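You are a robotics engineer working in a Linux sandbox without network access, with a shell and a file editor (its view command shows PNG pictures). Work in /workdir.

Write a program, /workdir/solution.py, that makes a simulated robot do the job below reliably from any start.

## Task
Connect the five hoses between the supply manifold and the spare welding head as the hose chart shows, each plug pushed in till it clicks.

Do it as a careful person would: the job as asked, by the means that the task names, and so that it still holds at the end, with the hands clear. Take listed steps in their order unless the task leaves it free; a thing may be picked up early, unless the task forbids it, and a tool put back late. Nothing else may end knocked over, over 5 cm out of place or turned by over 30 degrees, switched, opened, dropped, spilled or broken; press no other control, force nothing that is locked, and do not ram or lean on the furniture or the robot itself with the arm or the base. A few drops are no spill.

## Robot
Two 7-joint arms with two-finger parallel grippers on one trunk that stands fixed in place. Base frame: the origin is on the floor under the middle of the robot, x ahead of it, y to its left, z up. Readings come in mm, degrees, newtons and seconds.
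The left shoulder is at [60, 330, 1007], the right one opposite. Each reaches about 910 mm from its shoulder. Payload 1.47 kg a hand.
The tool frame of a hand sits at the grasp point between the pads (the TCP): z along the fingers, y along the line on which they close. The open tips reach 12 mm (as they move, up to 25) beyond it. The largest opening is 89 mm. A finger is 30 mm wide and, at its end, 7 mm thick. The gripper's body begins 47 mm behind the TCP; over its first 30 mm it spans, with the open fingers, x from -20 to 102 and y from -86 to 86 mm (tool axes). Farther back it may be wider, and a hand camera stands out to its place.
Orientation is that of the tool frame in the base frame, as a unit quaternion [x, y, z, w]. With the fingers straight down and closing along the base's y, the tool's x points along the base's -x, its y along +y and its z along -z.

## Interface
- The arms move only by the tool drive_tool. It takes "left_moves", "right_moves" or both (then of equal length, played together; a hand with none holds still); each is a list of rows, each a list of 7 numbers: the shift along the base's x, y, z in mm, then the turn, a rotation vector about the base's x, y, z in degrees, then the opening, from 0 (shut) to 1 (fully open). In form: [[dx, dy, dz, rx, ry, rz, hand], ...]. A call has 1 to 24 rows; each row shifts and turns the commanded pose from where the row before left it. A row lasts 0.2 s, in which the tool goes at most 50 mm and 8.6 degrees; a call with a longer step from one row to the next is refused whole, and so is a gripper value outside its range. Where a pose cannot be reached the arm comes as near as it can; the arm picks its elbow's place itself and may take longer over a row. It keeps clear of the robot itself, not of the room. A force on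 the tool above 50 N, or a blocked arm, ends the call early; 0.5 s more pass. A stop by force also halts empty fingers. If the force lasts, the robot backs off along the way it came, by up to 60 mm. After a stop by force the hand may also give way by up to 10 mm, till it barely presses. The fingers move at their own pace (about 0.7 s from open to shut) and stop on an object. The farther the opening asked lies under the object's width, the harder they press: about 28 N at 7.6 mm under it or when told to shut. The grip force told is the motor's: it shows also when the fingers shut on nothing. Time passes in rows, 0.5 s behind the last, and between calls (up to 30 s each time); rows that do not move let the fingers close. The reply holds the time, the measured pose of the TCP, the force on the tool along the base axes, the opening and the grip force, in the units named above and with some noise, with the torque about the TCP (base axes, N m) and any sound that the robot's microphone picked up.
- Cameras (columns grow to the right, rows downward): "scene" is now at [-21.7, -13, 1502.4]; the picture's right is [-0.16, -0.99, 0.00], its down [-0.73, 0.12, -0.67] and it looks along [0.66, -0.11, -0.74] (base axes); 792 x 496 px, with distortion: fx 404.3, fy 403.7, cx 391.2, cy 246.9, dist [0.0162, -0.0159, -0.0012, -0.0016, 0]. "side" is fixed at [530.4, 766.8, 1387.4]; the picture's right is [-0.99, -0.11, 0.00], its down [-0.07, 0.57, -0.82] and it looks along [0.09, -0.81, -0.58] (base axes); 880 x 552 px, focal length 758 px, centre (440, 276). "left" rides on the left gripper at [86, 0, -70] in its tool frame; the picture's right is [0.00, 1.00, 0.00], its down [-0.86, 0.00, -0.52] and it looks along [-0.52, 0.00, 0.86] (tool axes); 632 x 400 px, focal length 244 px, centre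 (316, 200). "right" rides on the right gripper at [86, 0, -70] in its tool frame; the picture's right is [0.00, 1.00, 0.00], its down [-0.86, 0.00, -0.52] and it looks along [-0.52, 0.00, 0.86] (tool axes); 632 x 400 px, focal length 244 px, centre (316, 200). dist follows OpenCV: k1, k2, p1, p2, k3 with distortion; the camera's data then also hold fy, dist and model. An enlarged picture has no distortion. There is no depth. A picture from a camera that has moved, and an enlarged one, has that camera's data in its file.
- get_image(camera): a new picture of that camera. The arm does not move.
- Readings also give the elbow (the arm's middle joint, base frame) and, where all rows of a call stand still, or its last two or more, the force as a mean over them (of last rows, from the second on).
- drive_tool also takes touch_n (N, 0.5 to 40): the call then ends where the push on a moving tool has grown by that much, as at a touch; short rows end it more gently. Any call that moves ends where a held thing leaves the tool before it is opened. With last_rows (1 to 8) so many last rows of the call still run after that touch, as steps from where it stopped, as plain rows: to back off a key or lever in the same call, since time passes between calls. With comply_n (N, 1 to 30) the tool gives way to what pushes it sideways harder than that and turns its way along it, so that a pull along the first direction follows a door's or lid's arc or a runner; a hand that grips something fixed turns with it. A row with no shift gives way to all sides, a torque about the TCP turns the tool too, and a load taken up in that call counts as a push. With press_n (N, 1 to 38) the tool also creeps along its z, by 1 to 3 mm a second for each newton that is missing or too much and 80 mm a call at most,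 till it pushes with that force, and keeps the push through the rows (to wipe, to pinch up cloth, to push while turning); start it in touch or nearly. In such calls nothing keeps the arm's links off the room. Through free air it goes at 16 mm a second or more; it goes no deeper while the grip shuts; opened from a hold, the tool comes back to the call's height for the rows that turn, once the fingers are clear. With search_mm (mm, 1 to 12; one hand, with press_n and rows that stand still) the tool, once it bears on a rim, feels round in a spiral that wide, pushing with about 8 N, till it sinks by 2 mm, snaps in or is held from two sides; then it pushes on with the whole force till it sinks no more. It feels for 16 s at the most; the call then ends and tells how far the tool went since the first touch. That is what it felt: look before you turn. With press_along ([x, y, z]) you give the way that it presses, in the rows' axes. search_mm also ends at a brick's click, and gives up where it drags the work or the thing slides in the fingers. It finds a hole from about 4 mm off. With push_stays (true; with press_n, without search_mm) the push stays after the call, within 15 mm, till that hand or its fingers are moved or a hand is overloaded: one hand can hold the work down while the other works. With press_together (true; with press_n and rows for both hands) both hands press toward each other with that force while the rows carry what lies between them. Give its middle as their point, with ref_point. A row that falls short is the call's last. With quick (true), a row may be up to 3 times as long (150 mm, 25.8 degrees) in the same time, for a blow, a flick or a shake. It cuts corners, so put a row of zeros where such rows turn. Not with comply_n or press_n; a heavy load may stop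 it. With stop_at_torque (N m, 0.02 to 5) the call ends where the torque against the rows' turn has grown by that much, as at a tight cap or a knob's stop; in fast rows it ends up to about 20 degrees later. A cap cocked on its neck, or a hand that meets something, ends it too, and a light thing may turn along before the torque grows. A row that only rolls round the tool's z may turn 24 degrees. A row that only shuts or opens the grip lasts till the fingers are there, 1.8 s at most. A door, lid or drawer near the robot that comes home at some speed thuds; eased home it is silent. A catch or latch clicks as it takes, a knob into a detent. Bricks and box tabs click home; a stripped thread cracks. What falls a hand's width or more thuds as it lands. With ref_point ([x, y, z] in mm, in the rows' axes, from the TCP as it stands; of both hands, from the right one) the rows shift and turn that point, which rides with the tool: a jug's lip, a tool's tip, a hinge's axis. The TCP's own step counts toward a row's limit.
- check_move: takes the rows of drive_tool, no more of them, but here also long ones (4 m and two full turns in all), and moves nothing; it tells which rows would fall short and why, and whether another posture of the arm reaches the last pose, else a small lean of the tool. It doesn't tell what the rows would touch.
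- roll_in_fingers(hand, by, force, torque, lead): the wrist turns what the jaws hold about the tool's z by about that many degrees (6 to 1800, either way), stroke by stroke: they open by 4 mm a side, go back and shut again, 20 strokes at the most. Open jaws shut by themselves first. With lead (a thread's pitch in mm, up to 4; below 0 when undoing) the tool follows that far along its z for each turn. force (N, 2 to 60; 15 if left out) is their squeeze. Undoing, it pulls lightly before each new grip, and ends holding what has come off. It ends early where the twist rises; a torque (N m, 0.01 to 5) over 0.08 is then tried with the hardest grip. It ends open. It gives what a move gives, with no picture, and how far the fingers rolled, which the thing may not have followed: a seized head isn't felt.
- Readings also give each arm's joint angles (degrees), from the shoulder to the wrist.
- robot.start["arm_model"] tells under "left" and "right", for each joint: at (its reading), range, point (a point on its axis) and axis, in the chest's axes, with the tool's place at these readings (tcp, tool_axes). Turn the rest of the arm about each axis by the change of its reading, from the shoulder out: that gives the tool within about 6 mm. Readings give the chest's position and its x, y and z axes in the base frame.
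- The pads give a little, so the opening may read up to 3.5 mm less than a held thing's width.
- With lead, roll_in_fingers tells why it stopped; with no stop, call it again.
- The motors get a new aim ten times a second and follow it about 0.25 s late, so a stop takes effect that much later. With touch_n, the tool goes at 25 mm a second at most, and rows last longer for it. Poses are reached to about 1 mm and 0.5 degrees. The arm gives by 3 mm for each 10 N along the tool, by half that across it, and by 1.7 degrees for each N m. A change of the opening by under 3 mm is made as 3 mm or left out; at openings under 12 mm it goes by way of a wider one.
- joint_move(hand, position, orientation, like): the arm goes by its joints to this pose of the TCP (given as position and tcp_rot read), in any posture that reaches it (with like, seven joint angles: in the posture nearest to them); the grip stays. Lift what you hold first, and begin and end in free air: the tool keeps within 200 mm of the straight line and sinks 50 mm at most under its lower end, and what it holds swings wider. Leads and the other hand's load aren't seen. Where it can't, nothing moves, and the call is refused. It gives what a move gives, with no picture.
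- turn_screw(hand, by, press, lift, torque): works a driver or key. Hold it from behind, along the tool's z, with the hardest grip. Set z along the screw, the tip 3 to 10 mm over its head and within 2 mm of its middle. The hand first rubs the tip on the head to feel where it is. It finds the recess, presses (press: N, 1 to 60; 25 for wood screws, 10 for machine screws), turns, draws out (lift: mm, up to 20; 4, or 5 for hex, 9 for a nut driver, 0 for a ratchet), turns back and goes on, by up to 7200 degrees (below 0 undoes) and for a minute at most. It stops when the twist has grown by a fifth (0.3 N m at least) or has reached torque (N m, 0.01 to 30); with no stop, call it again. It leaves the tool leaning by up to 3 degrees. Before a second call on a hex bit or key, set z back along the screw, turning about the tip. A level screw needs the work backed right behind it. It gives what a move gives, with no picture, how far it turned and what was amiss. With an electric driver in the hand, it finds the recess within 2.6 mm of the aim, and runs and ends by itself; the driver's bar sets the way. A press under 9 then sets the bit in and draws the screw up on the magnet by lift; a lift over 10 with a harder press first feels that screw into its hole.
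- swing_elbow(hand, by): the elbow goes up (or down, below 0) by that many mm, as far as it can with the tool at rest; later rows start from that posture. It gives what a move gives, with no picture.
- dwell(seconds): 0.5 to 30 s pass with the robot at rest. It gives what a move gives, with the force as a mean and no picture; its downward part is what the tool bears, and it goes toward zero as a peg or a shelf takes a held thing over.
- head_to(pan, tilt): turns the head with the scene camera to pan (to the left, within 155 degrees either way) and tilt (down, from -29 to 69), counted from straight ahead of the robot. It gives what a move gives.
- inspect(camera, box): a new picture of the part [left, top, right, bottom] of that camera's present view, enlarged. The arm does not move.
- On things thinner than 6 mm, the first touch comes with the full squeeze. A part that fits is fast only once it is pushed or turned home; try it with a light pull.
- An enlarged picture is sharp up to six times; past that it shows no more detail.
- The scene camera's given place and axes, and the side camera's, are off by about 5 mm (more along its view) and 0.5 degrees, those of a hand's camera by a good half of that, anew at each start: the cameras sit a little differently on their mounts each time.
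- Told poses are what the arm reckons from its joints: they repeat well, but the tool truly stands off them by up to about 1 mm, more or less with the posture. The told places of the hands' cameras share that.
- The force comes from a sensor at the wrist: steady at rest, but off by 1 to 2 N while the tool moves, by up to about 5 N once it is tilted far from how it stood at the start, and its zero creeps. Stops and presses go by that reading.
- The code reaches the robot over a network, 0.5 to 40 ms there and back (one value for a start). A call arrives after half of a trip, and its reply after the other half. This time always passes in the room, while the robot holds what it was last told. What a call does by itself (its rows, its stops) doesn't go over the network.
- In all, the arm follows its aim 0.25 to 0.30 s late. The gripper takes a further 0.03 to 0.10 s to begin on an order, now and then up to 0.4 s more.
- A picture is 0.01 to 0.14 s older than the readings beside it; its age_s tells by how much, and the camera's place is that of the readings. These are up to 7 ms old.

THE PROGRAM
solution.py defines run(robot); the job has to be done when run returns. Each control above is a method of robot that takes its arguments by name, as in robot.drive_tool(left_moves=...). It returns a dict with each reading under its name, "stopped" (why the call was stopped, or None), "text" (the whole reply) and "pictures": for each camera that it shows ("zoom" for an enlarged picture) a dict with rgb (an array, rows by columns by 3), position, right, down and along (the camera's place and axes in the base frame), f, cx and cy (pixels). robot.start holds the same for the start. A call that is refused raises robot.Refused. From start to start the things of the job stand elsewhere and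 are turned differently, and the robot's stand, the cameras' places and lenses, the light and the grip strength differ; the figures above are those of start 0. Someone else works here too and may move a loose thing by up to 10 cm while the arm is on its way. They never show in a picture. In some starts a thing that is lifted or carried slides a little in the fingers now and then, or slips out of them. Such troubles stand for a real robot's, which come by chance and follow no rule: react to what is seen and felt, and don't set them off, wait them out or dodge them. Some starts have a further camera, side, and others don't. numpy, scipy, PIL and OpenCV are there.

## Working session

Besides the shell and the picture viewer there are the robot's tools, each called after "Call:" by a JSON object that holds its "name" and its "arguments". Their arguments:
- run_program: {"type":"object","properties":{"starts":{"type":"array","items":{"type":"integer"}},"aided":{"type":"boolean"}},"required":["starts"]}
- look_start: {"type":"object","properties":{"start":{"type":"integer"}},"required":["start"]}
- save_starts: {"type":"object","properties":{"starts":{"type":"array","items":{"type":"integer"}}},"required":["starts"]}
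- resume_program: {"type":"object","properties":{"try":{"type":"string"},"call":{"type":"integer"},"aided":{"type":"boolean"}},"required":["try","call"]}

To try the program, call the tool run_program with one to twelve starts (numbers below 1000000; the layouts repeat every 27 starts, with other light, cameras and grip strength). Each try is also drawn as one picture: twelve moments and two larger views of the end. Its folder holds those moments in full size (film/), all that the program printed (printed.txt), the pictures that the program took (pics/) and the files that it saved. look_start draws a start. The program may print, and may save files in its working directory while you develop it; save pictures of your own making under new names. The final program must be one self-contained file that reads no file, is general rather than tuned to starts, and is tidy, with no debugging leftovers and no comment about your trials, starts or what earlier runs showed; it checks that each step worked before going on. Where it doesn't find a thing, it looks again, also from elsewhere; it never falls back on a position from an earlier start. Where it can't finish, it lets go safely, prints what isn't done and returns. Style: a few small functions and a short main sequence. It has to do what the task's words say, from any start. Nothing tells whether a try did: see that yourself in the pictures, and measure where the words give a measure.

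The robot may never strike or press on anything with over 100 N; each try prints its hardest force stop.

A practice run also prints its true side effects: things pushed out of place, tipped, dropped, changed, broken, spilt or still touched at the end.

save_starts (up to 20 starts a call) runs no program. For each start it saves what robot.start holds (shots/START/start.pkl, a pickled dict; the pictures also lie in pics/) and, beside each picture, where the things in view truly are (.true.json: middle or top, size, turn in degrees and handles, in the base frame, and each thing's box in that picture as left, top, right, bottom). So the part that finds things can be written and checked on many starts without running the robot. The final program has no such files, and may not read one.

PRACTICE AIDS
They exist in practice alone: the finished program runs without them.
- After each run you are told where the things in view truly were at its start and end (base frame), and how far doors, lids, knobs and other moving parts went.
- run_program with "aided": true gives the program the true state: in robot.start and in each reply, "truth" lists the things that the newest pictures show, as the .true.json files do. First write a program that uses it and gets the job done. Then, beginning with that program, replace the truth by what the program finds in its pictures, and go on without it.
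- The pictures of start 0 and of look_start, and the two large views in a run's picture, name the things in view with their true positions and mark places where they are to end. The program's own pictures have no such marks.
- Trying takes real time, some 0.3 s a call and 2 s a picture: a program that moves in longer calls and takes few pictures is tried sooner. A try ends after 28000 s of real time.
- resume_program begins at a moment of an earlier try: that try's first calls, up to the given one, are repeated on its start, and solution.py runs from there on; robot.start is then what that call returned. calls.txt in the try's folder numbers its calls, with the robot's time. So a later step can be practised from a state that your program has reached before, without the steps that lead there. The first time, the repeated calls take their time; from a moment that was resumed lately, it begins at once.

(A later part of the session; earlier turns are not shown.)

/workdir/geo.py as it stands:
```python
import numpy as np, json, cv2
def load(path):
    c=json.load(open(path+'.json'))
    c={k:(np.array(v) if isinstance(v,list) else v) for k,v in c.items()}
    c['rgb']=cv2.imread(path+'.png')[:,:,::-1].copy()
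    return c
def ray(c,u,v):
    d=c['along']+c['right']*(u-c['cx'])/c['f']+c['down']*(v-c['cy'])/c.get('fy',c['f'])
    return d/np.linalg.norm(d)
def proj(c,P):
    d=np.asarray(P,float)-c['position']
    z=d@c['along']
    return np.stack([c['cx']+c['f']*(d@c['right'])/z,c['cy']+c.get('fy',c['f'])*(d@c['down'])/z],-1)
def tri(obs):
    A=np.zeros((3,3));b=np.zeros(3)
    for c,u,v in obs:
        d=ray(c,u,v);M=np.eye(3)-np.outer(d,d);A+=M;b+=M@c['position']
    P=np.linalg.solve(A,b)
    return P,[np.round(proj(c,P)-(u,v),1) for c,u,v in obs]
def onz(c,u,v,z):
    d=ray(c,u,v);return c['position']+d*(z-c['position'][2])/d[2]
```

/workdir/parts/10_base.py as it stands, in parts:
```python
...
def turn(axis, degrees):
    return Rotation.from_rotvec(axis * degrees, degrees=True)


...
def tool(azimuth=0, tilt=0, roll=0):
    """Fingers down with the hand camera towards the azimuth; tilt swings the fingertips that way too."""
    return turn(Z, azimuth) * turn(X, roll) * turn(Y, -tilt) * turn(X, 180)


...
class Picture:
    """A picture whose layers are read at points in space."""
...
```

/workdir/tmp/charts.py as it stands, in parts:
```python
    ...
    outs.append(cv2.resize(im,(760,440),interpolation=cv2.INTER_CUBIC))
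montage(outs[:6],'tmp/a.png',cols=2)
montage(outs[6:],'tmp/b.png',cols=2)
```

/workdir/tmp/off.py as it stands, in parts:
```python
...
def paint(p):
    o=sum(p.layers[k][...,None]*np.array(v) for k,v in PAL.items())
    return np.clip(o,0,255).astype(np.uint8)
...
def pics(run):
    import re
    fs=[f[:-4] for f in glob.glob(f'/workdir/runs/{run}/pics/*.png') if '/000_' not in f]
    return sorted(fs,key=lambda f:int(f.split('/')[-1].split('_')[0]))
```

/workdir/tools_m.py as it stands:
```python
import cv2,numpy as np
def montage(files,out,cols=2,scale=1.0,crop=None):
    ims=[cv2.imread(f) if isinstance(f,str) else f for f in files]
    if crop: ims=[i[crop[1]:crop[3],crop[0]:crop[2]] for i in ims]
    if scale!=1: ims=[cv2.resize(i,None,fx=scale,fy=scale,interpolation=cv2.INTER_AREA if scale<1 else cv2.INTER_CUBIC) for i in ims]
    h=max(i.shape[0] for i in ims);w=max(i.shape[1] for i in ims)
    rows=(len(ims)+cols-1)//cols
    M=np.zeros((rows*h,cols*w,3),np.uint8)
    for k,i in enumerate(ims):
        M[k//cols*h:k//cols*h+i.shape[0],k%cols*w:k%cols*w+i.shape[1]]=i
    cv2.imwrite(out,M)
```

```bash
cd /workdir && sed -n '/#70 t134/,/#94 t193/p' runs/018_start1/printed.txt | cut -c1-200; ls runs/018_start1/film
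```

```text
  #70 t134 best_spot -> Spot(0.5 yellow right [ 605. -151.  743.] az107 lean0 Plug([560. -74. 747.] [-0.609, 0.793, 0.0] 1.05))
      .71 t138 r n11 d[ 224.3  328.9 -121.9] -> [566.1, -149.6, 879.6] F[0.4, -0.4, 0.0] gap88.3 q[-7, 9, 26, 132, -50, 16, 64] 
      .72 get_image {'camera': 'right'} p20 [('b', [718.0, -64.0, 798.0], 89)]
      .73 t143 r n20 d[ 47.1 -32.2  10.4] -> [613.7, -182.8, 889.8] F[-0.1, -0.4, -0.3] gap24.0 q[-28, 35, 53, 97, -31, 64, -69] 
      .74 t145 r n4 d[ -0.5   1.  -74.8] -> [613.1, -182.9, 815.1] F[-0.1, 0.1, -0.1] gap24.3 q[-25, 41, 48, 101, -36, 55, -66] 
      .75 t150 r n24 d[  0.1   1.1 -54.5] T4 -> [613.1, -181.4, 765.2] F[-0.2, 0.0, 0.6] gap24.3 q[-23, 46, 45, 101, -41, 51, -63] ['stopped in row 22 (right hand): TOUCH; the']
      .76 t152 r n1 d[0. 0. 0.] -> [613.0, -180.4, 765.2] F[0.0, -0.2, 0.1] gap24.3 q[-23, 46, 45, 101, -41, 51, -63] 
      .77 t153 r n1 d[0. 0. 0.] -> [613.0, -180.4, 765.1] F[-0.3, 0.0, 0.1] gap5.6 q[-23, 46, 45, 101, -41, 51, -63] 
  #77 t153 pick_hose -> Spot(2.6 yellow right [ 613. -182.  743.] az104 lean0 Plug([560.53 -72.59 747.  ] [-0.609, 0.793, 0.0] 0.94))
      .78 t154 r n3 d[ 0.  0. 25.] T7 -> [612.4, -180.8, 789.5] F[0.1, -0.3, -0.4] gap5.6 q[-24, 44, 47, 101, -39, 53, -64] 
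      .79 t158 r n10 d[-22.4  54.2  70.5] T7 -> [590.7, -126.7, 859.6] F[-0.2, -0.2, -0.8] gap5.6 q[-22, 37, 52, 100, -33, 60, -62] 
      .80 t164 r n24 d[-33.1  64.5  22.7] T7 -> [556.7, -61.9, 881.2] F[-0.8, -0.8, 0.0] gap5.6 q[-30, 54, 57, 91, 9, 68, -40] 
      .81 t167 r n15 d[-20.7  40.3  14.2] T7 -> [535.6, -21.3, 895.4] F[-1.0, -0.1, -0.6] gap5.6 q[-54, 76, 76, 124, 39, 25, -66] 
      .82 t171 l n14 d[ 265.4 -479.8   11. ] -> [606.4, -1.2, 1011.2] F[0.1, 1.1, -0.3] gap33.6 q[-85, -78, 74, 95, 78, 75, -4] 
      .83 inspect {'camera': 'left', 'box': [187, 93, 440, 270]} p21 [('b', [718.0, -63.0, 798.0], 89), ('y', [581.0, -12.0, 811.0], 19)]
      .84 t173 l n4 d[ -0.9 121.2   0.2] -> [605.7, 119.3, 1011.3] F[0.3, 0.7, -0.4] gap33.6 q[-84, -75, 72, 111, 80, 72, -21] 
      .85 inspect {'camera': 'left', 'box': [339, 94, 591, 270]} p22 [('b', [718.0, -63.0, 798.0], 89), ('y', [581.0, -12.0, 811.0], 19)]
setback: the yellow plug is not seen in the air
      .86 t177 l n12 d[-265.7  360.7  -11.3] -> [340.7, 482.1, 1000.3] F[0.4, 0.7, -0.3] gap33.6 q[-97, -55, 49, 137, 38, 87, -66] 
      .87 t181 r n18 d[0. 0. 0.] T7 -> [536.3, -22.2, 895.2] F[-0.2, -1.0, -0.4] gap5.6 q[8, 25, 28, 100, -14, 59, 42] 
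      .88 t185 r n11 d[  -0.7    0.9 -105.2] T7 -> [534.6, -20.4, 789.9] F[-0.9, 0.5, 1.2] gap5.6 q[12, 34, 24, 104, -19, 45, 46] 
      .89 t186 r n1 d[0. 0. 0.] -> [534.4, -20.4, 789.8] F[-0.7, -0.1, 0.1] gap25.6 q[11, 34, 24, 104, -19, 46, 45] 
      .90 t188 r n5 d[-0.3 -0.2 80. ] -> [534.7, -20.2, 869.2] F[-0.4, -0.5, -0.2] gap25.6 q[10, 26, 27, 102, -14, 55, 42] ['heard: thud']
      .91 t189 r n2 d[ 0.   0.  30.8] -> [534.6, -20.4, 899.6] F[-0.1, -0.6, -0.3] gap25.6 q[10, 24, 28, 100, -13, 59, 41] 
      .92 t193 r n13 d[-194.6 -459.6  100.4] -> [339.8, -480.0, 1000.4] F[-0.5, -0.3, 0.0] gap25.6 q[-21, -31, -6, 140, -3, 71, -25] 
      .93 inspect {'camera': 'scene', 'box': [115, 172, 419, 309]} p23 [('b', [718.0, -64.0, 798.0], 91)]
      .94 inspect {'camera': 'scene', 'box': [362, 173, 666, 309]} p24 [('b', [718.0, -64.0, 798.0], 91)]
  #94 t193 best_spot -> Spot(8.0 blue left [666.  78. 743.] az-172 lean-0 None)
00_0s.png
01_14s.png
02_26s.png
03_45s.png
04_59s.png
05_78s.png
06_105s.png
07_128s.png
08_143s.png
09_173s.png
10_198s.png
11_230s.png
```

View /workdir/runs/018_start1/film.png

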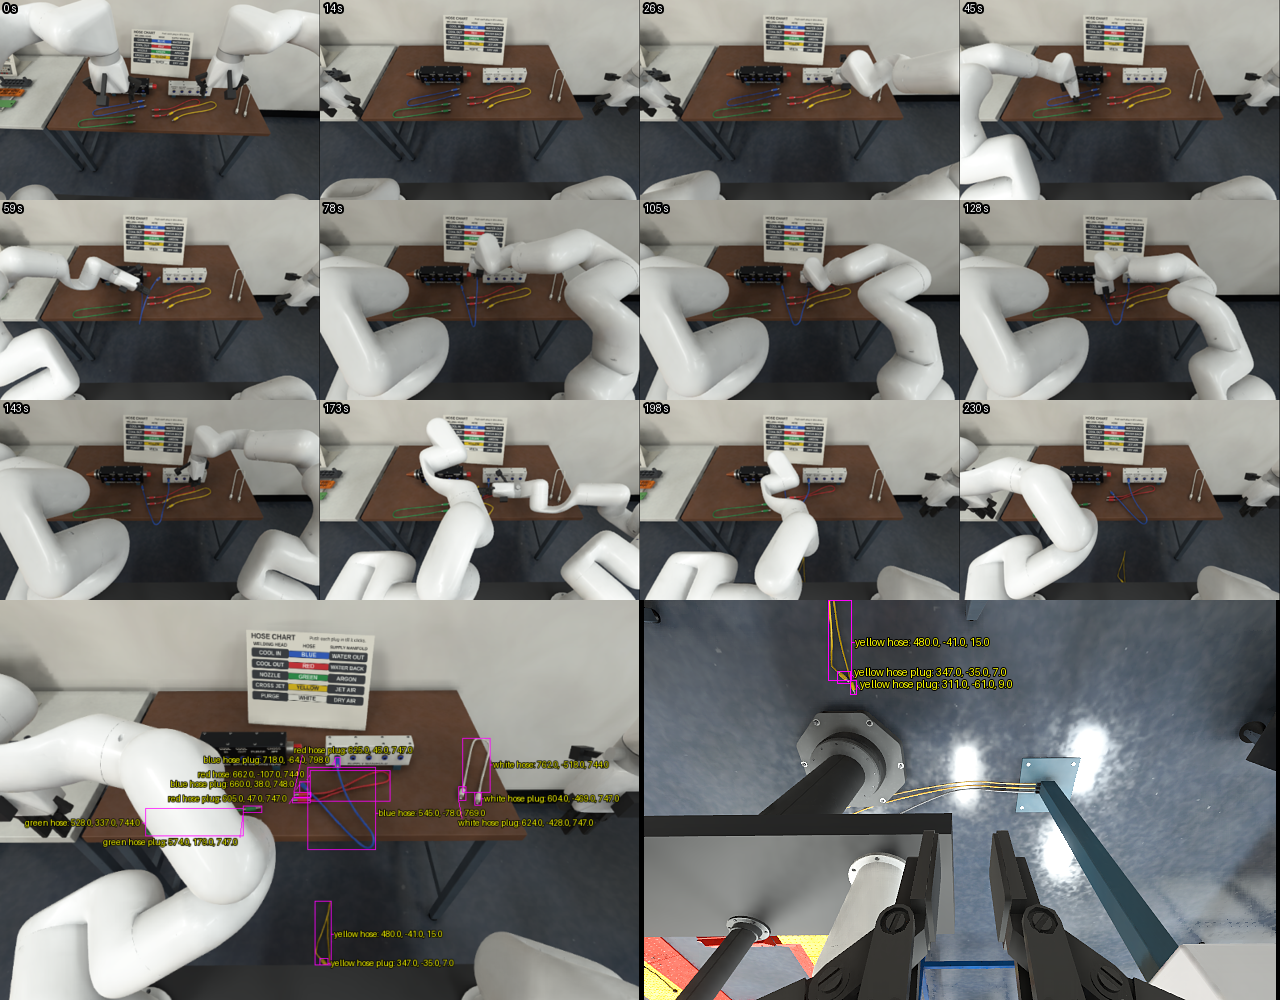

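```bash
cd /workdir && for r in 004 005 006 007 008 009 010 011; do echo "=== $r"; sed -n '/^def run/,$p' runs/${r}_start0/solution.py | cut -c1-170 | head -42; done 2>/dev/null | head -230
```

```text
=== 004
def run(robot):
    b=B(robot)
    b.move('right',[400,-400,1000],DOWN)
    b.move('left',[520,330,900],rv=[0,0,100])
    for g in (30,14):
        b.grip('left',g/89)
        b.move('left',[520,380,785])
        b.move('left',[520,380,740],touch_n=3,step=3,tag='touch')
        b.move('left',[520,380,800])
    az=-77.5
    a=np.array([np.cos(np.radians(az)),np.sin(np.radians(az)),0])
    c=np.array([641,-11,747.])-7*a
    R=tool(az,15)
    b.move('left',[560,200,900],R,g=32/89)
    b.move('left',c+[0,0,70]-R.apply([0,0,19]),R)
    b.zoomat('left',c,110)
    b.move('left',c+[0,0,25]-R.apply([0,0,19]),R)
    b.zoomat('left',c,110)
    b.move('left',c-R.apply([0,0,15]),R,touch_n=3,step=3,tag='touch')
    b.zoomat('left',c,160)
    b.move('left',b.pose('left')[0]+[0,0,2])
    b.grip('left',0)
    b.zoomat('left',c,160)
    b.move('left',b.pose('left')[0]+[0,0,100])
    b.zoom('left',[236,150,396,250])
    b.pic('side')
    b.move('left',[600,200,860],tool(0,15))
    b.zoom('left',[236,150,396,250])
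    b.pic('side');b.pic('scene')
    b.move('right',[600,-80,800],RX(50)*RZ(-90)*DOWN)
    b.pic('right')
    b.zoomat('right',[600,200,850],110)
    b.pic('side')
=== 005
def run(robot):
    b=B(robot)
    b.move('right',[400,-400,1000],DOWN)
    b.move('left',[520,330,900],rv=[0,0,100])
    az=-77.5
    a=np.array([np.cos(np.radians(az)),np.sin(np.radians(az)),0])
    c=np.array([641,-11,747.])
    R=tool(az,15)
    b.move('left',[560,200,900],R,g=32/89)
    p=c-11*a+[0,0,21.5]
    b.move('left',p+[0,0,30],R)
    b.move('left',p,R,step=10)
    b.grip('left',0)
    for h in (100,100,100,100):
        b.move('left',b.pose('left')[0]+[-25,40,h],step=20)
        tr(b,'green')
    robot.dwell(seconds=5);tr(b,'green')
    port=np.array([721.7,217.6,796.2])
    q=port-[32,0,-21.5]
    b.move('left',q+[-40,0,200],tool(0,15),step=20)
    tr(b,'green')
    b.move('left',q+[-40,0,0],tool(0,15),step=20)
    b.zoom('left',[236,80,396,250]);tr(b,'green')
    b.move('left',q+[-15,0,0],tool(0,15),step=20)
    b.zoom('left',[236,150,396,250])
    b.move('left',q+[-3,0,0],tool(0,15),step=20)
    b.zoom('left',[236,150,396,250])
    for i in range(8):
        r=b.rows('left',[[1.5,0,0,0,0,0,0]]*2+[[0]*7]*3,'ins')
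        if abs(r['left_contact_force'][0])>25: break
    b.zoom('left',[236,150,396,250]);tr(b,'green')
    for i in range(3):
        r=b.rows('left',[[-1.5,0,0,0,0,0,0]]*2+[[0]*7]*3,'pull')
        if r['left_contact_force'][0]>6: break
    b.grip('left',30/89)
    b.move('left',b.pose('left')[0]+[-20,0,80],step=20)
    b.pic('left')
    b.move('left',[500,420,950])
    tr(b,'green')
    robot.dwell(seconds=10);tr(b,'green')
    b.zoom('scene',[160,150,410,330])
=== 006
def run(robot):
    b=B(robot)
    b.move('right',[400,-400,1000],DOWN)
    b.move('left',[520,330,900],rv=[0,0,100])
    az=-77.5
    a=np.array([np.cos(np.radians(az)),np.sin(np.radians(az)),0])
    c=np.array([641,-11,747.])
    R=tool(az,15)
    b.move('left',[560,200,900],R,g=32/89)
    p=c-11*a+[0,0,21.5]
    b.move('left',p+[0,0,30],R)
    b.move('left',p,R,step=10)
    b.grip('left',0)
    for h in (100,100,100,100):
        b.move('left',b.pose('left')[0]+[-25,40,h],step=20)
        tr(b,'green')
    robot.dwell(seconds=5);tr(b,'green')
    port=np.array([721.7,217.6,796.2])
    q=port-[32,0,-21.5]
    b.move('left',q+[-40,0,200],tool(0,15),step=20)
    tr(b,'green')
    b.move('left',q+[-40,0,0],tool(0,15),step=20)
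    b.zoom('left',[236,80,396,250]);tr(b,'green')
    b.move('left',q+[-15,0,0],tool(0,15),step=20)
    b.zoom('left',[236,150,396,250])
    b.move('left',q+[-3,0,0],tool(0,15),step=20)
    b.zoom('left',[236,150,396,250])
    for i in range(8):
        r=b.rows('left',[[1.5,0,0,0,0,0,0]]*2+[[0]*7]*3,'ins')
        if abs(r['left_contact_force'][0])>25: break
    b.zoom('left',[236,150,396,250]);tr(b,'green')
    for i in range(3):
        r=b.rows('left',[[-1.5,0,0,0,0,0,0]]*2+[[0]*7]*3,'pull')
        if r['left_contact_force'][0]>6: break
    b.grip('left',30/89)
    b.move('left',b.pose('left')[0]+[-20,0,80],step=20)
    b.pic('left')
    b.move('left',[500,420,950])
    tr(b,'green')
    robot.dwell(seconds=10);tr(b,'green')
    b.zoom('scene',[160,150,410,330])
=== 007
def run(robot):
    b=B(robot);b.g['left']=0
    b.move('left',[688,220.4,817.7],tool(0,15),step=10)
    b.zoom('left',[236,150,396,250])
    r=b.rows('left',[[0]*7]*2,'search',press_n=20,search_mm=4,press_along=[1,0,0])
    print(r['text'])
    tr(b,'green')
    for i in range(6):
        r=b.rows('left',[[-1.5,0,0,0,0,0,0]]*1+[[0]*7]*3,'pull')
        if r['left_contact_force'][0]>6: break
    b.grip('left',30/89)
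    b.move('left',b.pose('left')[0]+[-20,0,80],step=20)
    b.pic('left')
    b.move('left',[500,420,950])
    tr(b,'green')
    b.zoom('scene',[160,150,410,330])
=== 008
def run(robot):
    b=B(robot);b.g['left']=0
    b.move('left',[688,220.4,819.2],tool(0,15),step=10)
    for i in range(16):
        r=b.rows('left',[[2,0,0,0,0,0,0]]*1+[[0]*7]*2,'ins')
        if abs(r['left_contact_force'][0])>32: break
    tr(b,'green')
    for i in range(7):
        r=b.rows('left',[[-2.5,0,0,0,0,0,0]]*1+[[0]*7]*2,'pull')
        if r['left_contact_force'][0]>6: break
    tr(b,'green')
    b.grip('left',30/89)
    b.move('left',b.pose('left')[0]+[-20,0,80],step=20)
    b.pic('left')
    b.move('left',[500,420,950])
    tr(b,'green')
    b.zoom('scene',[160,150,410,330])
=== 009
def run(robot):
    b=B(robot);b.g['left']=0
    b.move('left',[688,220.4,819.2],tool(0,15),step=10)
    r=b.rows('left',[[2,0,0,0,0,0,0]]*10,'ins',touch_n=12)
    b.grip('left',22/89)
    b.move('left',[697,220.2,814],tool(0,15),step=10)
    b.grip('left',0)
    for i in range(12):
        r=b.rows('left',[[2,0,0,0,0,0,0]]*1+[[0]*7]*2,'ins')
        if abs(r['left_contact_force'][0])>30 or 'click' in r['text']: break
    print(r.keys(),r['text'][-300:])
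    tr(b,'green')
    for i in range(7):
        r=b.rows('left',[[-2.5,0,0,0,0,0,0]]*1+[[0]*7]*2,'pull')
        if r['left_contact_force'][0]>8: break
    tr(b,'green')
    b.grip('left',30/89)
    b.move('left',b.pose('left')[0]+[-20,0,80],step=20)
    b.pic('left')
    b.move('left',[500,420,950])
    tr(b,'green')
    b.zoom('scene',[160,150,410,330])
=== 010
def run(robot):
    b=B(robot)
    b.move('left',[400,450,1000],DOWN)
    az=96.5
    a=np.array([np.cos(np.radians(az)),np.sin(np.radians(az)),0])
    R=tool(az,0)
    c=np.array([525,23,747.])
    p=c-a*(29+70)+[0,0,19]
    b.move('right',p+[0,0,60],R,g=22/89)
    b.move('right',p,R,step=10)
    b.zoom('right',[236,150,396,280])
    b.grip('right',0)
    b.move('right',p+[0,0,200],step=20)
    tr(b,'yellow','side');b.pic('right')
    b.move('right',[520,-60,1000],tool(45,0),step=20)
    for i in range(3):
        tr(b,'yellow','side');robot.dwell(seconds=0.5)
    b.pic('right')
    b.move('right',p+[20,0,4],R,step=20)
    b.grip('right',30/89)
    b.move('right',p+[20,0,100],R,step=20)
    tr(b,'yellow','side')
    az=60.5
    a=np.array([np.cos(np.radians(az)),np.sin(np.radians(az)),0])
    c=np.array([634,-102,747.]);R=tool(az+58,15)
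    az=118.5;a=np.array([np.cos(np.radians(az)),np.sin(np.radians(az)),0])
    p=c-a*16+[0,0,21.5]
    b.move('right',p+[0,0,60],R,g=30/89)
    b.move('right',p,R,step=10)
    b.grip('right',0)
    b.move('right',[560,-150,1100],tool(90,15),step=25)
    tr(b,'red','side')
    b.move('right',[520,-150,1350],tool(90,15),step=25)
    for i in range(8):
        tr(b,'red','side');robot.dwell(seconds=0.5)
    b.pic('scene')
    b.move('right',[520,-150,1250],tool(90,60),step=25)
    for i in range(3):
        tr(b,'red','side');robot.dwell(seconds=0.5)
    b.pic('scene')
=== 011
def run(robot):
    b=B(robot)
    b.move('left',[360,400,1000],rv=[0,0,90]);b.move('left',[340,480,1000],tool(0,0))
    b.move('right',[360,-400,1000],rv=[0,0,-90]);b.move('right',[340,-480,1000],tool(0,0))
    q(b,'left');q(b,'right')
    robot.head_to(pan=0,tilt=50)
    b.pic('scene')
    az=96.5
    a=np.array([np.cos(np.radians(az)),np.sin(np.radians(az)),0])
    R=tool(az,0)
    c=np.array([525,23,747.])
    p=c-a*(29+70)+[0,0,19]
```

```bash
cd /workdir && for r in 006 009 010; do echo "=== $r"; cut -c1-190 runs/${r}_start0/printed.txt | head -70; done; python3 - <<'E'
import json,glob
d=json.load(open(glob.glob('/workdir/shots/0/pics/*scene.true.json')[0]))
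print({k:v for k,v in d.items() if k!='things'})
for t in d['things'][:5]: print(t)
E
ls old old/* tmp
```

```text
=== 006
 2.8 right [401.0, -399.2, 999.9] F [0.0, 0.2, -0.1] T [-0.02, 0.01, 0.0] gap 88.7 0.0 q [59, -48, -52, 133, -37, 83, -157] None []
 6.3 left [519.9, 329.5, 899.8] F [0.1, -0.5, 0.0] T [0.08, 0.02, -0.01] gap 88.7 0.1 q [73, 10, -75, 125, 12, 53, -89] None []
 7.7 left [560.1, 199.7, 900.1] F [-0.1, -0.2, 0.3] T [0.05, -0.02, 0.0] gap 31.6 0.1 q [65, 18, -59, 117, 37, 54, -92] None []
 9.4 left [639.2, 0.6, 798.2] F [0.5, 0.0, 0.6] T [0.03, 0.06, -0.01] gap 31.6 0.0 q [55, 51, -40, 84, 54, 55, -81] None []
 10.6 left [637.4, -1.1, 768.9] F [-0.1, 0.0, 0.2] T [0.04, -0.01, 0.01] gap 31.6 0.0 q [54, 54, -38, 84, 55, 52, -82] None []
grip 11.7 left [637.2, -1.1, 768.8] F [0.0, -0.2, 0.3] T [0.05, 0.01, 0.0] gap 13.9 28.0 q [54, 54, -38, 84, 55, 52, -82] None []
 13.5 left [612.1, 38.6, 868.9] F [0.1, -0.7, 0.0] T [0.07, 0.02, 0.0] gap 13.9 28.1 q [61, 38, -46, 94, 48, 57, -81] None []
   truth [([622.0, 169.0, 770.0], None), ([687.0, 0.0, 747.0], 90), ([615.0, 29.0, 848.0], 90)]
 15.3 left [587.5, 79.3, 969.3] F [-0.2, -0.5, -0.4] T [0.06, -0.03, 0.0] gap 13.9 28.0 q [67, 24, -54, 98, 37, 64, -77] None []
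   truth [([611.0, 175.0, 803.0], None), ([692.0, 0.0, 747.0], 90), ([590.0, 69.0, 948.0], 90)]
 17.1 left [561.6, 118.9, 1069.7] F [-0.3, -0.5, -1.0] T [0.02, -0.04, 0.0] gap 13.9 27.5 q [73, 12, -61, 95, 25, 74, -71] None []
   truth [([583.0, 166.0, 857.0], None), ([704.0, -4.0, 747.0], 89), ([564.0, 109.0, 1048.0], 90)]
 18.9 left [536.8, 159.7, 1170.5] F [0.3, -0.1, -0.3] T [-0.01, 0.03, -0.01] gap 13.9 27.8 q [72, 4, -62, 83, 18, 89, -67] None []
   truth [([524.0, 241.0, 954.0], None), ([633.0, 133.0, 755.0], 53), ([539.0, 150.0, 1149.0], 90)]
   truth [([528.0, 245.0, 955.0], None), ([632.0, 134.0, 755.0], 52), ([539.0, 150.0, 1149.0], 90)]
 27.0 left [649.7, 218.5, 1016.3] F [-0.1, -0.4, 0.0] T [0.06, -0.01, 0.01] gap 13.9 27.3 q [68, 26, -68, 97, 27, 59, -6] None []
   truth [([513.0, 232.0, 871.0], None), ([624.0, 134.0, 749.0], 76), ([660.0, 219.0, 995.0], 90)]
 29.6 left [650.3, 217.4, 817.5] F [0.2, 0.0, 0.2] T [0.02, 0.03, 0.0] gap 13.9 28.0 q [57, 40, -50, 109, 45, 36, -18] None []
   truth [([512.0, 228.0, 746.0], None), ([638.0, 120.0, 747.0], 90), ([661.0, 218.0, 796.0], 90)]
 30.6 left [674.5, 216.8, 817.3] F [-0.1, 0.0, -0.2] T [-0.01, 0.01, -0.01] gap 13.9 27.6 q [53, 43, -48, 102, 45, 39, -17] None []
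 31.4 left [686.1, 218.5, 818.2] F [-0.2, -0.1, 0.2] T [0.01, 0.01, -0.01] gap 13.9 28.2 q [51, 45, -48, 99, 45, 40, -16] None []
ins 33.0 left [689.4, 217.7, 819.0] F [0.0, 0.1, 0.0] T [0.0, 0.03, -0.02] gap 13.9 27.9 q [51, 45, -48, 98, 45, 40, -16] None []
ins 34.6 left [692.2, 218.7, 818.2] F [-0.3, -0.1, -0.2] T [0.02, -0.01, -0.01] gap 13.9 28.5 q [50, 46, -48, 98, 45, 41, -16] None []
ins 36.1 left [693.4, 218.3, 817.8] F [-5.5, 0.4, 1.5] T [0.03, 0.06, -0.01] gap 13.9 27.3 q [50, 46, -47, 97, 45, 41, -16] None []
ins 37.7 left [693.5, 218.2, 818.0] F [-13.3, 0.6, 3.7] T [0.03, 0.17, -0.01] gap 13.9 27.6 q [50, 47, -49, 96, 46, 43, -16] None []
ins 39.2 left [694.4, 218.3, 816.2] F [-16.9, 0.8, 2.9] T [0.05, 0.3, 0.03] gap 13.9 28.1 q [50, 48, -48, 96, 46, 43, -16] None []
ins 40.8 left [694.9, 218.2, 815.0] F [-22.7, 1.5, 4.1] T [0.08, 0.38, 0.06] gap 13.9 27.3 q [50, 48, -48, 95, 45, 44, -16] None []
ins 42.3 left [695.9, 218.2, 813.7] F [-26.7, 1.6, 3.7] T [0.06, 0.45, 0.06] gap 13.9 27.3 q [49, 48, -48, 94, 45, 44, -16] None []
   truth [([540.0, 226.0, 750.0], None), ([646.0, 105.0, 747.0], 90), ([704.0, 219.0, 792.0], 99)]
pull 44.0 left [695.9, 218.2, 813.5] F [-19.6, 1.3, 1.1] T [0.05, 0.38, 0.05] gap 13.9 28.0 q [49, 48, -48, 94, 46, 44, -16] None []
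pull 45.5 left [695.8, 218.3, 813.3] F [-11.7, 0.5, -1.8] T [0.03, 0.3, 0.01] gap 13.9 27.5 q [49, 48, -48, 95, 46, 43, -16] None []
pull 47.1 left [697.3, 219.7, 816.4] F [-1.9, 1.7, -2.9] T [0.09, 0.13, 0.07] gap 13.9 27.7 q [50, 47, -48, 96, 46, 42, -17] None []
grip 48.4 left [697.5, 219.6, 816.6] F [0.2, -0.5, 0.5] T [0.07, 0.05, 0.03] gap 29.4 0.0 q [50, 47, -48, 96, 46, 42, -17] None []
 50.0 left [678.1, 218.0, 898.6] F [-0.3, 0.0, 0.2] T [0.02, -0.04, -0.01] gap 29.4 0.1 q [56, 37, -55, 99, 38, 47, -12] None []
 52.8 left [501.4, 419.5, 950.6] F [0.1, -0.1, 0.1] T [0.02, 0.02, 0.01] gap 29.4 0.0 q [107, 22, -123, 136, 32, 46, -36] None []
   truth [([536.0, 227.0, 744.0], None), ([646.0, 106.0, 747.0], 90), ([699.0, 213.0, 747.0], 87)]
   truth [([536.0, 227.0, 744.0], None), ([646.0, 106.0, 747.0], 90), ([699.0, 213.0, 747.0], 87)]
=== 009
 32.2 left [688.7, 220.5, 820.6] F [0.0, 0.0, -0.1] T [0.01, 0.02, -0.02] gap 13.9 rot [  0.2 -15.4   0. ] []
ins 34.8 left [702.0, 219.8, 819.0] F [-1.1, 0.2, -1.5] T [0.01, 0.09, 0.0] gap 13.9 rot [  0.1 -15.1   0.1] ['stopped in row 10 (left hand): the force on the tool changed by as much as was 
grip 35.8 left [703.0, 220.2, 820.3] F [-0.2, -0.1, 0.2] T [0.02, -0.02, -0.01] gap 21.7 rot [  0.1 -15.1  -0.2] []
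 36.5 left [696.4, 220.2, 813.7] F [0.1, -0.1, 0.4] T [0.03, 0.02, 0.01] gap 21.7 rot [ -0.  -15.1  -0.2] []
grip 37.5 left [696.1, 220.0, 813.6] F [-0.8, -0.5, 0.4] T [0.03, 0.02, 0.0] gap 13.9 rot [ -0.  -15.1  -0.2] []
ins 38.6 left [696.1, 219.9, 813.6] F [-6.1, 0.3, 2.2] T [0.02, 0.05, 0.02] gap 13.9 rot [  0.1 -14.9  -0.2] []
ins 39.8 left [696.4, 220.0, 813.7] F [-11.7, 0.1, 4.0] T [0.02, 0.11, 0.01] gap 13.9 rot [ -0.  -14.7  -0.3] []
ins 40.9 left [697.4, 219.8, 813.7] F [-16.0, 0.4, 5.1] T [0.04, 0.11, 0.02] gap 13.9 rot [  0.1 -14.6  -0.2] []
ins 42.1 left [698.1, 220.0, 813.8] F [-19.0, 0.6, 6.4] T [0.04, 0.12, 0.02] gap 13.9 rot [ -0.  -14.4  -0.2] []
ins 43.2 left [701.9, 220.0, 813.7] F [-13.0, 0.0, 4.0] T [0.04, 0.16, 0.01] gap 13.9 rot [ -0.  -14.5  -0.2] ['heard: snap']
ins 44.4 left [702.0, 220.0, 813.7] F [-17.3, 0.3, 5.5] T [0.05, 0.18, 0.02] gap 13.9 rot [ -0.  -14.4  -0.2] []
ins 45.5 left [702.1, 220.0, 813.8] F [-22.9, 0.8, 7.4] T [0.05, 0.23, 0.04] gap 13.9 rot [  0.1 -14.1  -0.1] []
ins 46.7 left [702.2, 220.0, 813.9] F [-28.4, 0.5, 9.5] T [0.04, 0.31, 0.04] gap 13.9 rot [ -0.  -13.9  -0.2] []
ins 47.9 left [702.6, 219.9, 814.2] F [-33.3, 1.1, 11.5] T [0.06, 0.39, 0.03] gap 13.9 rot [ -0.2 -13.6  -0.1] []
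dict_keys(['stopped', 'text', 'clock', 'left_position', 'left_tcp_rot', 'left_contact_force', 'left_mean force', 'left_ft_torque', 'left_finger_gap', 'left_gripper_force', 'left_joint angles
right_elbow: [-8.2, -520.1, 1225.9]
left joints allow a turn about the tool's z of: [210.0, -200.0]
chest position: [-0.7, -0.2, 1007.1]
chest axes: [[1.0, 0.0, 0.001], [0.0, 1.0, 0.0001], [-0.001, -0.0001, 1.0]]
head pan, tilt: [-9.1, 47.9]
   truth [([553.0, 229.0, 754.0], None), ([646.0, 96.0, 747.0], 90), ([718.0, 220.0, 798.0], 91)]
pull 49.1 left [702.5, 220.0, 814.1] F [-28.2, 0.5, 9.3] T [0.04, 0.35, 0.04] gap 13.9 rot [ -0.2 -13.7  -0.1] []
pull 50.2 left [702.4, 219.9, 813.9] F [-19.7, 0.8, 6.2] T [0.02, 0.34, 0.03] gap 13.9 rot [ -0.2 -14.1  -0.1] []
pull 51.4 left [702.3, 220.0, 813.8] F [-14.2, 0.1, 4.4] T [0.03, 0.27, 0.03] gap 13.9 rot [ -0.2 -14.4  -0.1] []
pull 52.5 left [702.0, 220.0, 813.5] F [-6.0, -0.1, 1.6] T [0.02, 0.19, 0.0] gap 13.9 rot [ -0.2 -14.7  -0.1] []
pull 53.7 left [701.9, 220.0, 813.4] F [-0.2, -0.6, 0.3] T [0.03, 0.13, 0.0] gap 13.9 rot [ -0.2 -14.9  -0.1] []
pull 54.8 left [701.8, 220.0, 813.3] F [5.4, -0.9, 0.3] T [0.02, 0.05, -0.01] gap 13.9 rot [ -0.2 -15.2  -0.1] []
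pull 56.0 left [700.4, 220.2, 813.2] F [10.4, -0.5, 0.2] T [0.02, 0.04, -0.01] gap 13.9 rot [ -0.2 -15.4  -0.1] []
   truth [([552.0, 229.0, 754.0], None), ([646.0, 96.0, 747.0], 90), ([716.0, 220.0, 797.0], 93)]
grip 57.4 left [700.4, 220.1, 813.3] F [0.1, 0.0, 0.2] T [0.01, 0.04, 0.01] gap 29.4 rot [ -0.2 -15.3  -0.1] []
 59.0 left [676.3, 220.6, 893.5] F [0.0, -0.2, 0.1] T [0.04, 0.01, 0.01] gap 29.4 rot [ -0.2 -15.1   0. ] []
 61.1 left [500.3, 419.7, 949.6] F [-0.2, 0.1, 0.2] T [0.0, -0.03, 0.0] gap 29.4 rot [ -0.2 -15.1  -0.1] []
   truth [([552.0, 229.0, 754.0], None), ([646.0, 96.0, 747.0], 90), ([716.0, 220.0, 797.0], 92)]
=== 010
 2.0 left [399.3, 450.1, 1000.0] F [0.1, -0.3, 0.0] T [0.06, 0.01, 0.0] gap 88.7 rot [  0.    0.2 179.9] []
 4.9 right [536.1, -75.4, 825.7] F [0.1, 0.2, 0.0] T [-0.03, 0.01, 0.0] gap 22.0 rot [-0.3  0.3 96.6] []
 6.6 right [536.1, -75.3, 766.3] F [0.0, 0.2, 0.2] T [-0.02, 0.01, 0.0] gap 21.7 rot [ 0.1 -0.3 96.6] []
grip 7.6 right [535.9, -75.1, 766.3] F [0.1, 0.1, 0.1] T [-0.03, 0.0, 0.0] gap 5.6 rot [ 0.1 -0.3 96.3] []
 10.2 right [535.3, -75.5, 965.9] F [0.5, 0.3, -0.4] T [-0.05, 0.01, 0.0] gap 5.6 rot [ 0.1 -0.3 96.3] []
   truth [([549.0, -124.0, 850.0], None), ([523.0, 21.0, 925.0], 74), ([588.0, 40.0, 748.0], 81)]
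 12.2 right [520.2, -59.6, 1000.6] F [0.3, 0.1, -0.4] T [-0.01, 0.01, -0.01] gap 5.6 rot [-0.  -0.4 45.3] []
   truth [([483.0, -89.0, 875.0], None), ([588.0, 9.0, 960.0], 75), ([581.0, 39.0, 748.0], 77)]
   truth [([483.0, -90.0, 875.0], None), ([589.0, 9.0, 960.0], 75), ([581.0, 39.0, 748.0], 77)]
   truth [([483.0, -89.0, 875.0], None), ([588.0, 10.0, 960.0], 75), ([581.0, 39.0, 748.0], 77)]
 18.4 right [557.3, -75.1, 771.3] F [1.1, 0.2, 2.2] T [0.04, 0.0, -0.02] gap 5.6 rot [ 0.   0.4 96.3] []
grip 19.6 right [556.4, -75.3, 770.7] F [0.8, 0.8, 2.1] T [0.0, 0.02, -0.02] gap 29.4 rot [ 0.   0.3 96.3] []
 21.2 right [556.3, -74.5, 865.8] F [0.1, 0.1, 0.0] T [-0.01, 0.02, 0.01] gap 29.4 rot [-0.1  0.  96.5] []
   truth [([530.0, -132.0, 745.0], None), ([550.0, 27.0, 747.0], 90), ([582.0, 22.0, 749.0], 95)]
 23.4 right [641.6, -116.6, 828.4] F [0.0, 0.2, 0.0] T [-0.02, 0.0, 0.0] gap 29.4 rot [ 15.6  -9.1 117.7] []
 25.3 right [641.4, -115.7, 768.2] F [0.2, 0.1, 0.0] T [-0.02, 0.04, 0.01] gap 29.4 rot [ 15.6  -9.1 117.7] []
grip 26.3 right [641.5, -115.5, 768.4] F [0.0, 0.1, 0.1] T [-0.02, 0.01, 0.01] gap 13.9 rot [ 15.7  -9.1 117.7] []
 29.8 right [559.9, -150.7, 1100.9] F [0.0, 0.2, -0.3] T [0.01, -0.01, 0.0] gap 13.9 rot [ 11.7 -11.6  89.8] []
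   truth [([548.0, -222.0, 897.0], None), ([560.0, -135.0, 1080.0], 90), ([685.0, -113.0, 747.0], 90)]
 32.8 right [532.3, -151.3, 1277.2] F [0.0, 0.2, -0.4] T [0.01, 0.0, 0.0] gap 13.9 rot [ 11.6 -11.9  89.1] ['right hand out of reach, approached as far as the arm can: row 8 (row 8: the arm 
   truth [([477.0, -225.0, 1040.0], None), ([532.0, -135.0, 1256.0], 90), ([500.0, -259.0, 760.0], 25)]
   truth [([477.0, -225.0, 1040.0], None), ([532.0, -135.0, 1256.0], 90), ([500.0, -259.0, 760.0], 24)]
   truth [([477.0, -225.0, 1040.0], None), ([532.0, -135.0, 1256.0], 90), ([500.0, -259.0, 760.0], 24)]
   truth [([477.0, -225.0, 1040.0], None), ([532.0, -135.0, 1256.0], 90), ([500.0, -259.0, 760.0], 24)]
   truth [([477.0, -225.0, 1040.0], None), ([532.0, -135.0, 1256.0], 90), ([500.0, -259.0, 760.0], 24)]
   truth [([477.0, -225.0, 1040.0], None), ([532.0, -135.0, 1256.0], 90), ([500.0, -259.0, 760.0], 24)]
   truth [([477.0, -225.0, 1040.0], None), ([532.0, -135.0, 1256.0], 90), ([500.0, -259.0, 760.0], 24)]
   truth [([477.0, -225.0, 1040.0], None), ([532.0, -135.0, 1256.0], 90), ([500.0, -259.0, 760.0], 24)]
 43.1 right [520.3, -148.7, 1249.6] F [-0.5, 0.0, -0.7] T [0.05, -0.03, -0.06] gap 13.9 rot [ 46.4 -46.6  81.1] []
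   truth [([449.0, -181.0, 1006.0], None), ([520.0, -123.0, 1245.0], 135), ([496.0, -254.0, 756.0], 49)]
   truth [([449.0, -182.0, 1006.0], None), ([520.0, -123.0, 1245.0], 135), ([496.0, -255.0, 756.0], 48)]
   truth [([450.0, -181.0, 1006.0], None), ([520.0, -123.0, 1245.0], 135), ([497.0, -254.0, 756.0], 48)]
{'time_s': 0.0}
{'name': 'blue hose', 'centre': [695.0, 156.0, 746.0], 'corners': [[647.0, 262.0, 748.0], [620.0, 234.0, 749.0], [784.0, 46.0, 747.0], [789.0, 59.0, 747.0]], 'top_z': 750.0, 'box': [235, 212, 320, 271]}
{'name': 'blue hose plug', 'centre': [771.0, 22.0, 747.0], 'size': [14.0, 14.0, 42.0], 'yaw': -30.0, 'tilt': 90, 'foot_top_z': [740.0, 754.0], 'box': [319, 212, 338, 219]}
{'name': 'blue hose plug', 'centre': [731.0, 43.0, 747.0], 'size': [14.0, 14.0, 42.0], 'yaw': 149.0, 'tilt': 90, 'foot_top_z': [740.0, 754.0], 'box': [312, 224, 331, 231]}
{'name': 'red hose', 'centre': [672.0, -244.0, 744.0], 'corners': [[647.0, -126.0, 747.0], [639.0, -357.0, 743.0], [677.0, -360.0, 743.0], [687.0, -102.0, 747.0]], 'top_z': 747.0, 'box': [381, 222, 485, 244]}
{'name': 'red hose plug', 'centre': [634.0, -102.0, 747.0], 'size': [14.0, 14.0, 42.0], 'yaw': -150.0, 'tilt': 90, 'foot_top_z': [740.0, 754.0], 'box': [377, 242, 394, 254]}
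old:
parts_v1

old/parts_v1:
10_base.py
20_ports.py
30_plugs.py
40_arm.py
50_cell.py
60_steps.py
90_dev.py

tmp:
a.png
b.png
charts.py
exp1.py
exp2.py
f.py
g.py
newfit.py
off.py
ortho.py
```

```bash
cd /workdir && head -12 old/parts_v1/10_base.py; python3 - <<'E'
import pickle,pprint
s=pickle.load(open('/workdir/shots/0/start.pkl','rb'))
for h in ('left','right'):
    m=s['arm_model'][h]
    pprint.pprint(m,width=200)
print({k:v for k,v in s['arm_model'].items() if k not in('left','right')})
print([k for k in s])
E
grep -l check_move runs/*/solution.py *.py; sed -n '/^def run/,$p' runs/003_start0/solution.py | cut -c1-200; cut -c1-250 runs/003_start0/printed.txt | head -60
```

```text
"""Connect the five hoses between the welding head and the supply manifold.

For every hose end, one hand picks the hose off the table just behind the plug and holds the plug up.
The other hand takes the plug by its sleeve, feels it into its port and pushes till it clicks.
Lengths are in mm and angles in degrees, in the base frame unless said otherwise.
"""
from collections import namedtuple

import cv2
import numpy as np
from scipy import ndimage
from scipy.optimize import least_squares
{'at': [82.92, -36.64, -50.09, 126.56, -27.75, 80.2, -135.78],
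 'axis': [[0.0, 0.0, -1.0], [0.9924, 0.1233, 0.0], [0.0736, -0.5923, -0.8024], [0.5608, 0.6899, -0.4578], [-0.7062, 0.6872, 0.1704], [0.6975, 0.7166, 0.001], [-0.0006, -0.0008, 1.0]],
 'point': [[60.0, 330.0, 0.0], [60.0, 330.0, 0.0], [38.4, 503.5, 235.1], [81.7, 481.7, 255.2], [357.1, 264.0, 264.4], [357.1, 264.0, 264.4], [411.6, 211.1, 167.4]],
 'range': [[-175.0, 175.0], [-116.0, 118.0], [-175.0, 175.0], [-3.0, 181.0], [-175.0, 175.0], [-95.0, 178.0], [-175.0, 175.0]],
 'slides': [False, False, False, False, False, False, False],
 'tcp': [411.7, 211.2, 17.6],
 'tool_axes': [[-1.0, 0.0001, -0.0006], [0.0001, 1.0, 0.0008], [0.0006, 0.0008, -1.0]]}
{'at': [84.33, -18.39, -50.94, 116.68, -14.68, 75.62, -141.34],
 'axis': [[0.0, 0.0, 1.0], [-0.9951, 0.0989, 0.0], [-0.0312, -0.314, 0.9489], [-0.5542, 0.7955, 0.245], [0.7572, 0.6041, -0.2484], [-0.6237, 0.7816, -0.0005], [0.0003, -0.0004, -1.0]],
 'point': [[60.0, -330.0, 0.0], [60.0, -330.0, 0.0], [50.9, -422.0, 278.0], [94.5, -394.8, 288.5], [380.7, -191.6, 276.0], [380.7, -191.6, 276.0], [440.1, -144.2, 179.0]],
 'range': [[-175.0, 175.0], [-116.0, 118.0], [-175.0, 175.0], [-3.0, 181.0], [-175.0, 175.0], [-95.0, 178.0], [-175.0, 175.0]],
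 'slides': [False, False, False, False, False, False, False],
 'tcp': [440.1, -144.3, 29.2],
 'tool_axes': [[-1.0, 0.0013, -0.0003], [0.0013, 1.0, -0.0004], [0.0003, -0.0004, -1.0]]}
{}
['stopped', 'text', 'clock', 'left_position', 'left_tcp_rot', 'left_contact_force', 'left_ft_torque', 'left_finger_gap', 'left_gripper_force', 'left_joint angles', 'left_elbow', 'right_position', 'right_tcp_rot', 'right_contact_force', 'right_ft_torque', 'right_finger_gap', 'right_gripper_force', 'right_joint angles', 'right_elbow', 'chest position', 'chest axes', 'head pan, tilt', 'pictures', 'arm_model']
def run(robot):
    st=dict(robot.start)
    log=[]
    def pic(c):
        r=robot.get_image(camera=c); log.append(r); return r
    def zoom(c,b):
        r=robot.inspect(camera=c,box=b); log.append(r); print(r['text']);print({k:(v if k!='rgb' else v.shape) for k,v in r['pictures']['zoom'].items()}); return r
    move(robot,st,'left',[400,420,1000],DOWN)
    move(robot,st,'right',[400,-420,1000],DOWN)
    pic('scene')
    zoom('scene',[160,150,360,275])
    zoom('scene',[330,150,530,275])
    move(robot,st,'left',[640,180,850],DOWN)
    pic('left')
    zoom('left',[216,200,416,325])
    move(robot,st,'left',[660,180,810],Rot.from_euler('y',-30,degrees=True)*DOWN)
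    pic('left')
    zoom('left',[216,130,416,255])
    move(robot,st,'right',[560,-100,830],DOWN)
    pic('right')
    move(robot,st,'right',[560,-150,850],Rot.from_euler('z',90,degrees=True)*DOWN)
    pic('right')
    pic('side')
    pickle.dump(log,open('log.pkl','wb'))
clock: 1.8
left_position: [399.5, 420.0, 999.6]
left_tcp_rot: [0.001, 1.0, -0.001, 0.0]
left_contact_force: [-0.1, -0.4, 0.2]
left_ft_torque: [0.07, -0.02, 0.0]
left_finger_gap: 88.7
left_gripper_force: 0.0
left_joint angles: [63.1, -55.6, -55.4, 131.4, -42.7, 88.7, -155.1]
left_elbow: [-2.8, 550.0, 1196.9]
right_position: [440.2, -144.4, 1036.1]
right_tcp_rot: [0.001, 1.0, 0.0, 0.0]
right_contact_force: [0.1, 0.0, -0.1]
right_ft_torque: [0.0, 0.02, 0.0]
right_finger_gap: 88.7
right_gripper_force: 0.1
right_joint angles: [84.3, -18.4, -50.9, 116.7, -14.7, 75.6, -141.3]
right_elbow: [95.0, -395.2, 1295.0]
left joints allow a turn about the tool's z of: [50.0, -360.0]
chest position: [-0.1, -0.2, 1006.9]
chest axes: [[1.0, 0.0001, 0.0], [-0.0001, 1.0, 0.0001], [0.0, -0.0001, 1.0]]
head pan, tilt: [-9.1, 47.9] []
clock: 4.1
left_position: [400.0, 419.7, 1000.0]
left_tcp_rot: [0.0, 1.0, 0.0, 0.0]
left_contact_force: [0.0, -0.1, 0.4]
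left_ft_torque: [0.03, 0.0, 0.0]
left_finger_gap: 88.7
left_gripper_force: 0.1
left_joint angles: [63.2, -55.5, -55.3, 131.4, -42.7, 88.7, -154.9]
left_elbow: [-3.0, 550.0, 1198.1]
right_position: [399.9, -420.7, 1000.2]
right_tcp_rot: [0.001, 1.0, 0.001, 0.0]
right_contact_force: [0.3, 0.4, 0.0]
right_ft_torque: [-0.05, 0.05, 0.0]
right_finger_gap: 88.7
right_gripper_force: 0.0
right_joint angles: [57.9, -49.9, -53.9, 131.9, -38.3, 84.4, -159.2]
right_elbow: [-13.1, -526.0, 1219.1]
right joints allow a turn about the tool's z of: [360.0, -50.0]
chest position: [-0.1, -0.1, 1006.9]
chest axes: [[1.0, -0.0001, 0.0], [0.0001, 1.0, 0.0], [0.0, 0.0, 1.0]]
head pan, tilt: [-9.1, 47.9] []
3.98 times; it has an f, cx and cy of its own
{'position': array([ -21.7,  -12.9, 1502.4]), 'right': array([-0.1588, -0.9873,  0.    ]), 'down': array([-0.7321,  0.1177, -0.671 ]), 'along': array([ 0.6625, -0.1066, -0.7415]), 'f': 1610.9, 'cx': 915.6, 'cy': 385.8, 'age_s': 0.02, 'rgb': (498, 792
3.96 times; it has an f, cx and cy of its own
{'position': array([ -21.7,  -13. , 1502.4]), 'right': array([-0.1588, -0.9873,  0.    ]), 'down': array([-0.732 ,  0.1178, -0.671 ]), 'along': array([ 0.6625, -0.1066, -0.7415]), 'f': 1601.8, 'cx': 242.0, 'cy': 385.0, 'age_s': 0.027, 'rgb': (498, 79
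clock: 7.6
left_position: [640.5, 180.2, 849.8]
left_tcp_rot: [0.0, 1.0, 0.0, 0.0]
left_contact_force: [0.0, 0.0, 0.3]
left_ft_torque: [0.0, 0.0, 0.0]
left_finger_gap: 88.7
left_gripper_force: 0.1
left_joint angles: [148.4, -53.1, -114.9, 90.1, -50.4, 70.3, -137.1]
left_elbow: [296.0, 418.9, 1164.9]
right_position: [400.0, -420.6, 1000.2]
right_tcp_rot: [0.001, 1.0, 0.0, 0.0]
right_contact_force: [0.0, 0.1, 0.0]
right_ft_torque: [-0.01, -0.01, 0.0]
right_finger_gap: 88.7
```

```bash
cd /workdir && cat > tmp/g.py <<'E'
from off import *
def stretch(pos,R,side):
    z=R.apply(Z); w=pos-247*z-np.array([60,330*side,1007]); a=w@z
    return np.hypot(a,np.linalg.norm(w-a*z)-76)
print('port y (right hand), rows T, cols roll 0..50')
for y in (64,112,124,160,172,208,220,256,268):
    print(y)
    for T in (15,20,25,30):
        out=[]
        for roll in (0,10,20,30,40,50):
            R=tool(0,T,roll)
            corner=np.array([712-15,y,798.])+turn(X,roll).apply(-6.5*Z)
            pos=corner-R.apply([-15,0,24.5])
            out.append(round(stretch(pos,R,-1)))
        print('   ',T,out)
E
python3 tmp/g.py; for s in 0 1 2 3 4 5 6 7 8 9 10 11 12 13 14 15 16 17 18 19 20 21 22 23 24 25 26; do ls shots/$s/start.pkl; done 2>&1 | wc -l
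```

```text
port y (right hand), rows T, cols roll 0..50
64
    15 [629, 606, 586, 570, 559, 551]
    20 [611, 589, 570, 554, 543, 536]
    25 [594, 572, 554, 540, 530, 524]
    30 [578, 558, 541, 528, 519, 514]
112
    15 [657, 632, 610, 592, 579, 570]
    20 [639, 615, 594, 577, 565, 557]
    25 [623, 600, 580, 564, 553, 546]
    30 [608, 586, 567, 553, 543, 537]
124
    15 [664, 639, 617, 598, 585, 576]
    20 [647, 622, 601, 583, 571, 562]
    25 [631, 607, 587, 570, 559, 551]
    30 [616, 593, 574, 559, 549, 543]
160
    15 [687, 660, 637, 617, 602, 592]
    20 [670, 644, 621, 603, 589, 580]
    25 [654, 629, 608, 590, 578, 570]
    30 [640, 616, 596, 580, 569, 563]
172
    15 [694, 667, 644, 624, 609, 598]
    20 [678, 652, 629, 610, 596, 586]
    25 [662, 637, 615, 597, 585, 577]
    30 [648, 624, 603, 587, 576, 569]
208
    15 [718, 690, 665, 644, 628, 617]
    20 [702, 675, 651, 631, 616, 606]
    25 [687, 661, 638, 619, 606, 597]
    30 [673, 648, 626, 609, 597, 590]
220
    15 [726, 698, 673, 651, 635, 624]
    20 [710, 683, 658, 638, 623, 613]
    25 [695, 669, 646, 627, 613, 604]
    30 [682, 656, 634, 617, 605, 598]
256
    15 [752, 722, 696, 674, 656, 645]
    20 [736, 707, 682, 661, 645, 634]
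    25 [721, 694, 670, 650, 635, 626]
    30 [708, 682, 659, 641, 628, 620]
268
    15 [760, 730, 704, 681, 664, 652]
    20 [745, 716, 690, 669, 652, 642]
    25 [730, 702, 678, 658, 643, 634]
    30 [717, 690, 667, 649, 636, 628]
27
```

```bash
cd /workdir && cat > tmp/g.py <<'E'
from off import *
ims=[]
for run,k in (('018_start0',20),('018_start3',25),('018_start6',23),('018_start1',20)):
    P=pics(run); c=load(P[k]); z=Picture(c)
    t=np.repeat((z.layers['table']*90).astype(np.uint8)[...,None],3,2)
    ims.append(np.hstack([c['rgb'][...,::-1],np.maximum(paint(z),t)]))
cv2.imwrite('tmp/a.png',np.vstack(ims))
E
rm -f tmp/a.png; python3 tmp/g.py
```

```text
(no output)
```

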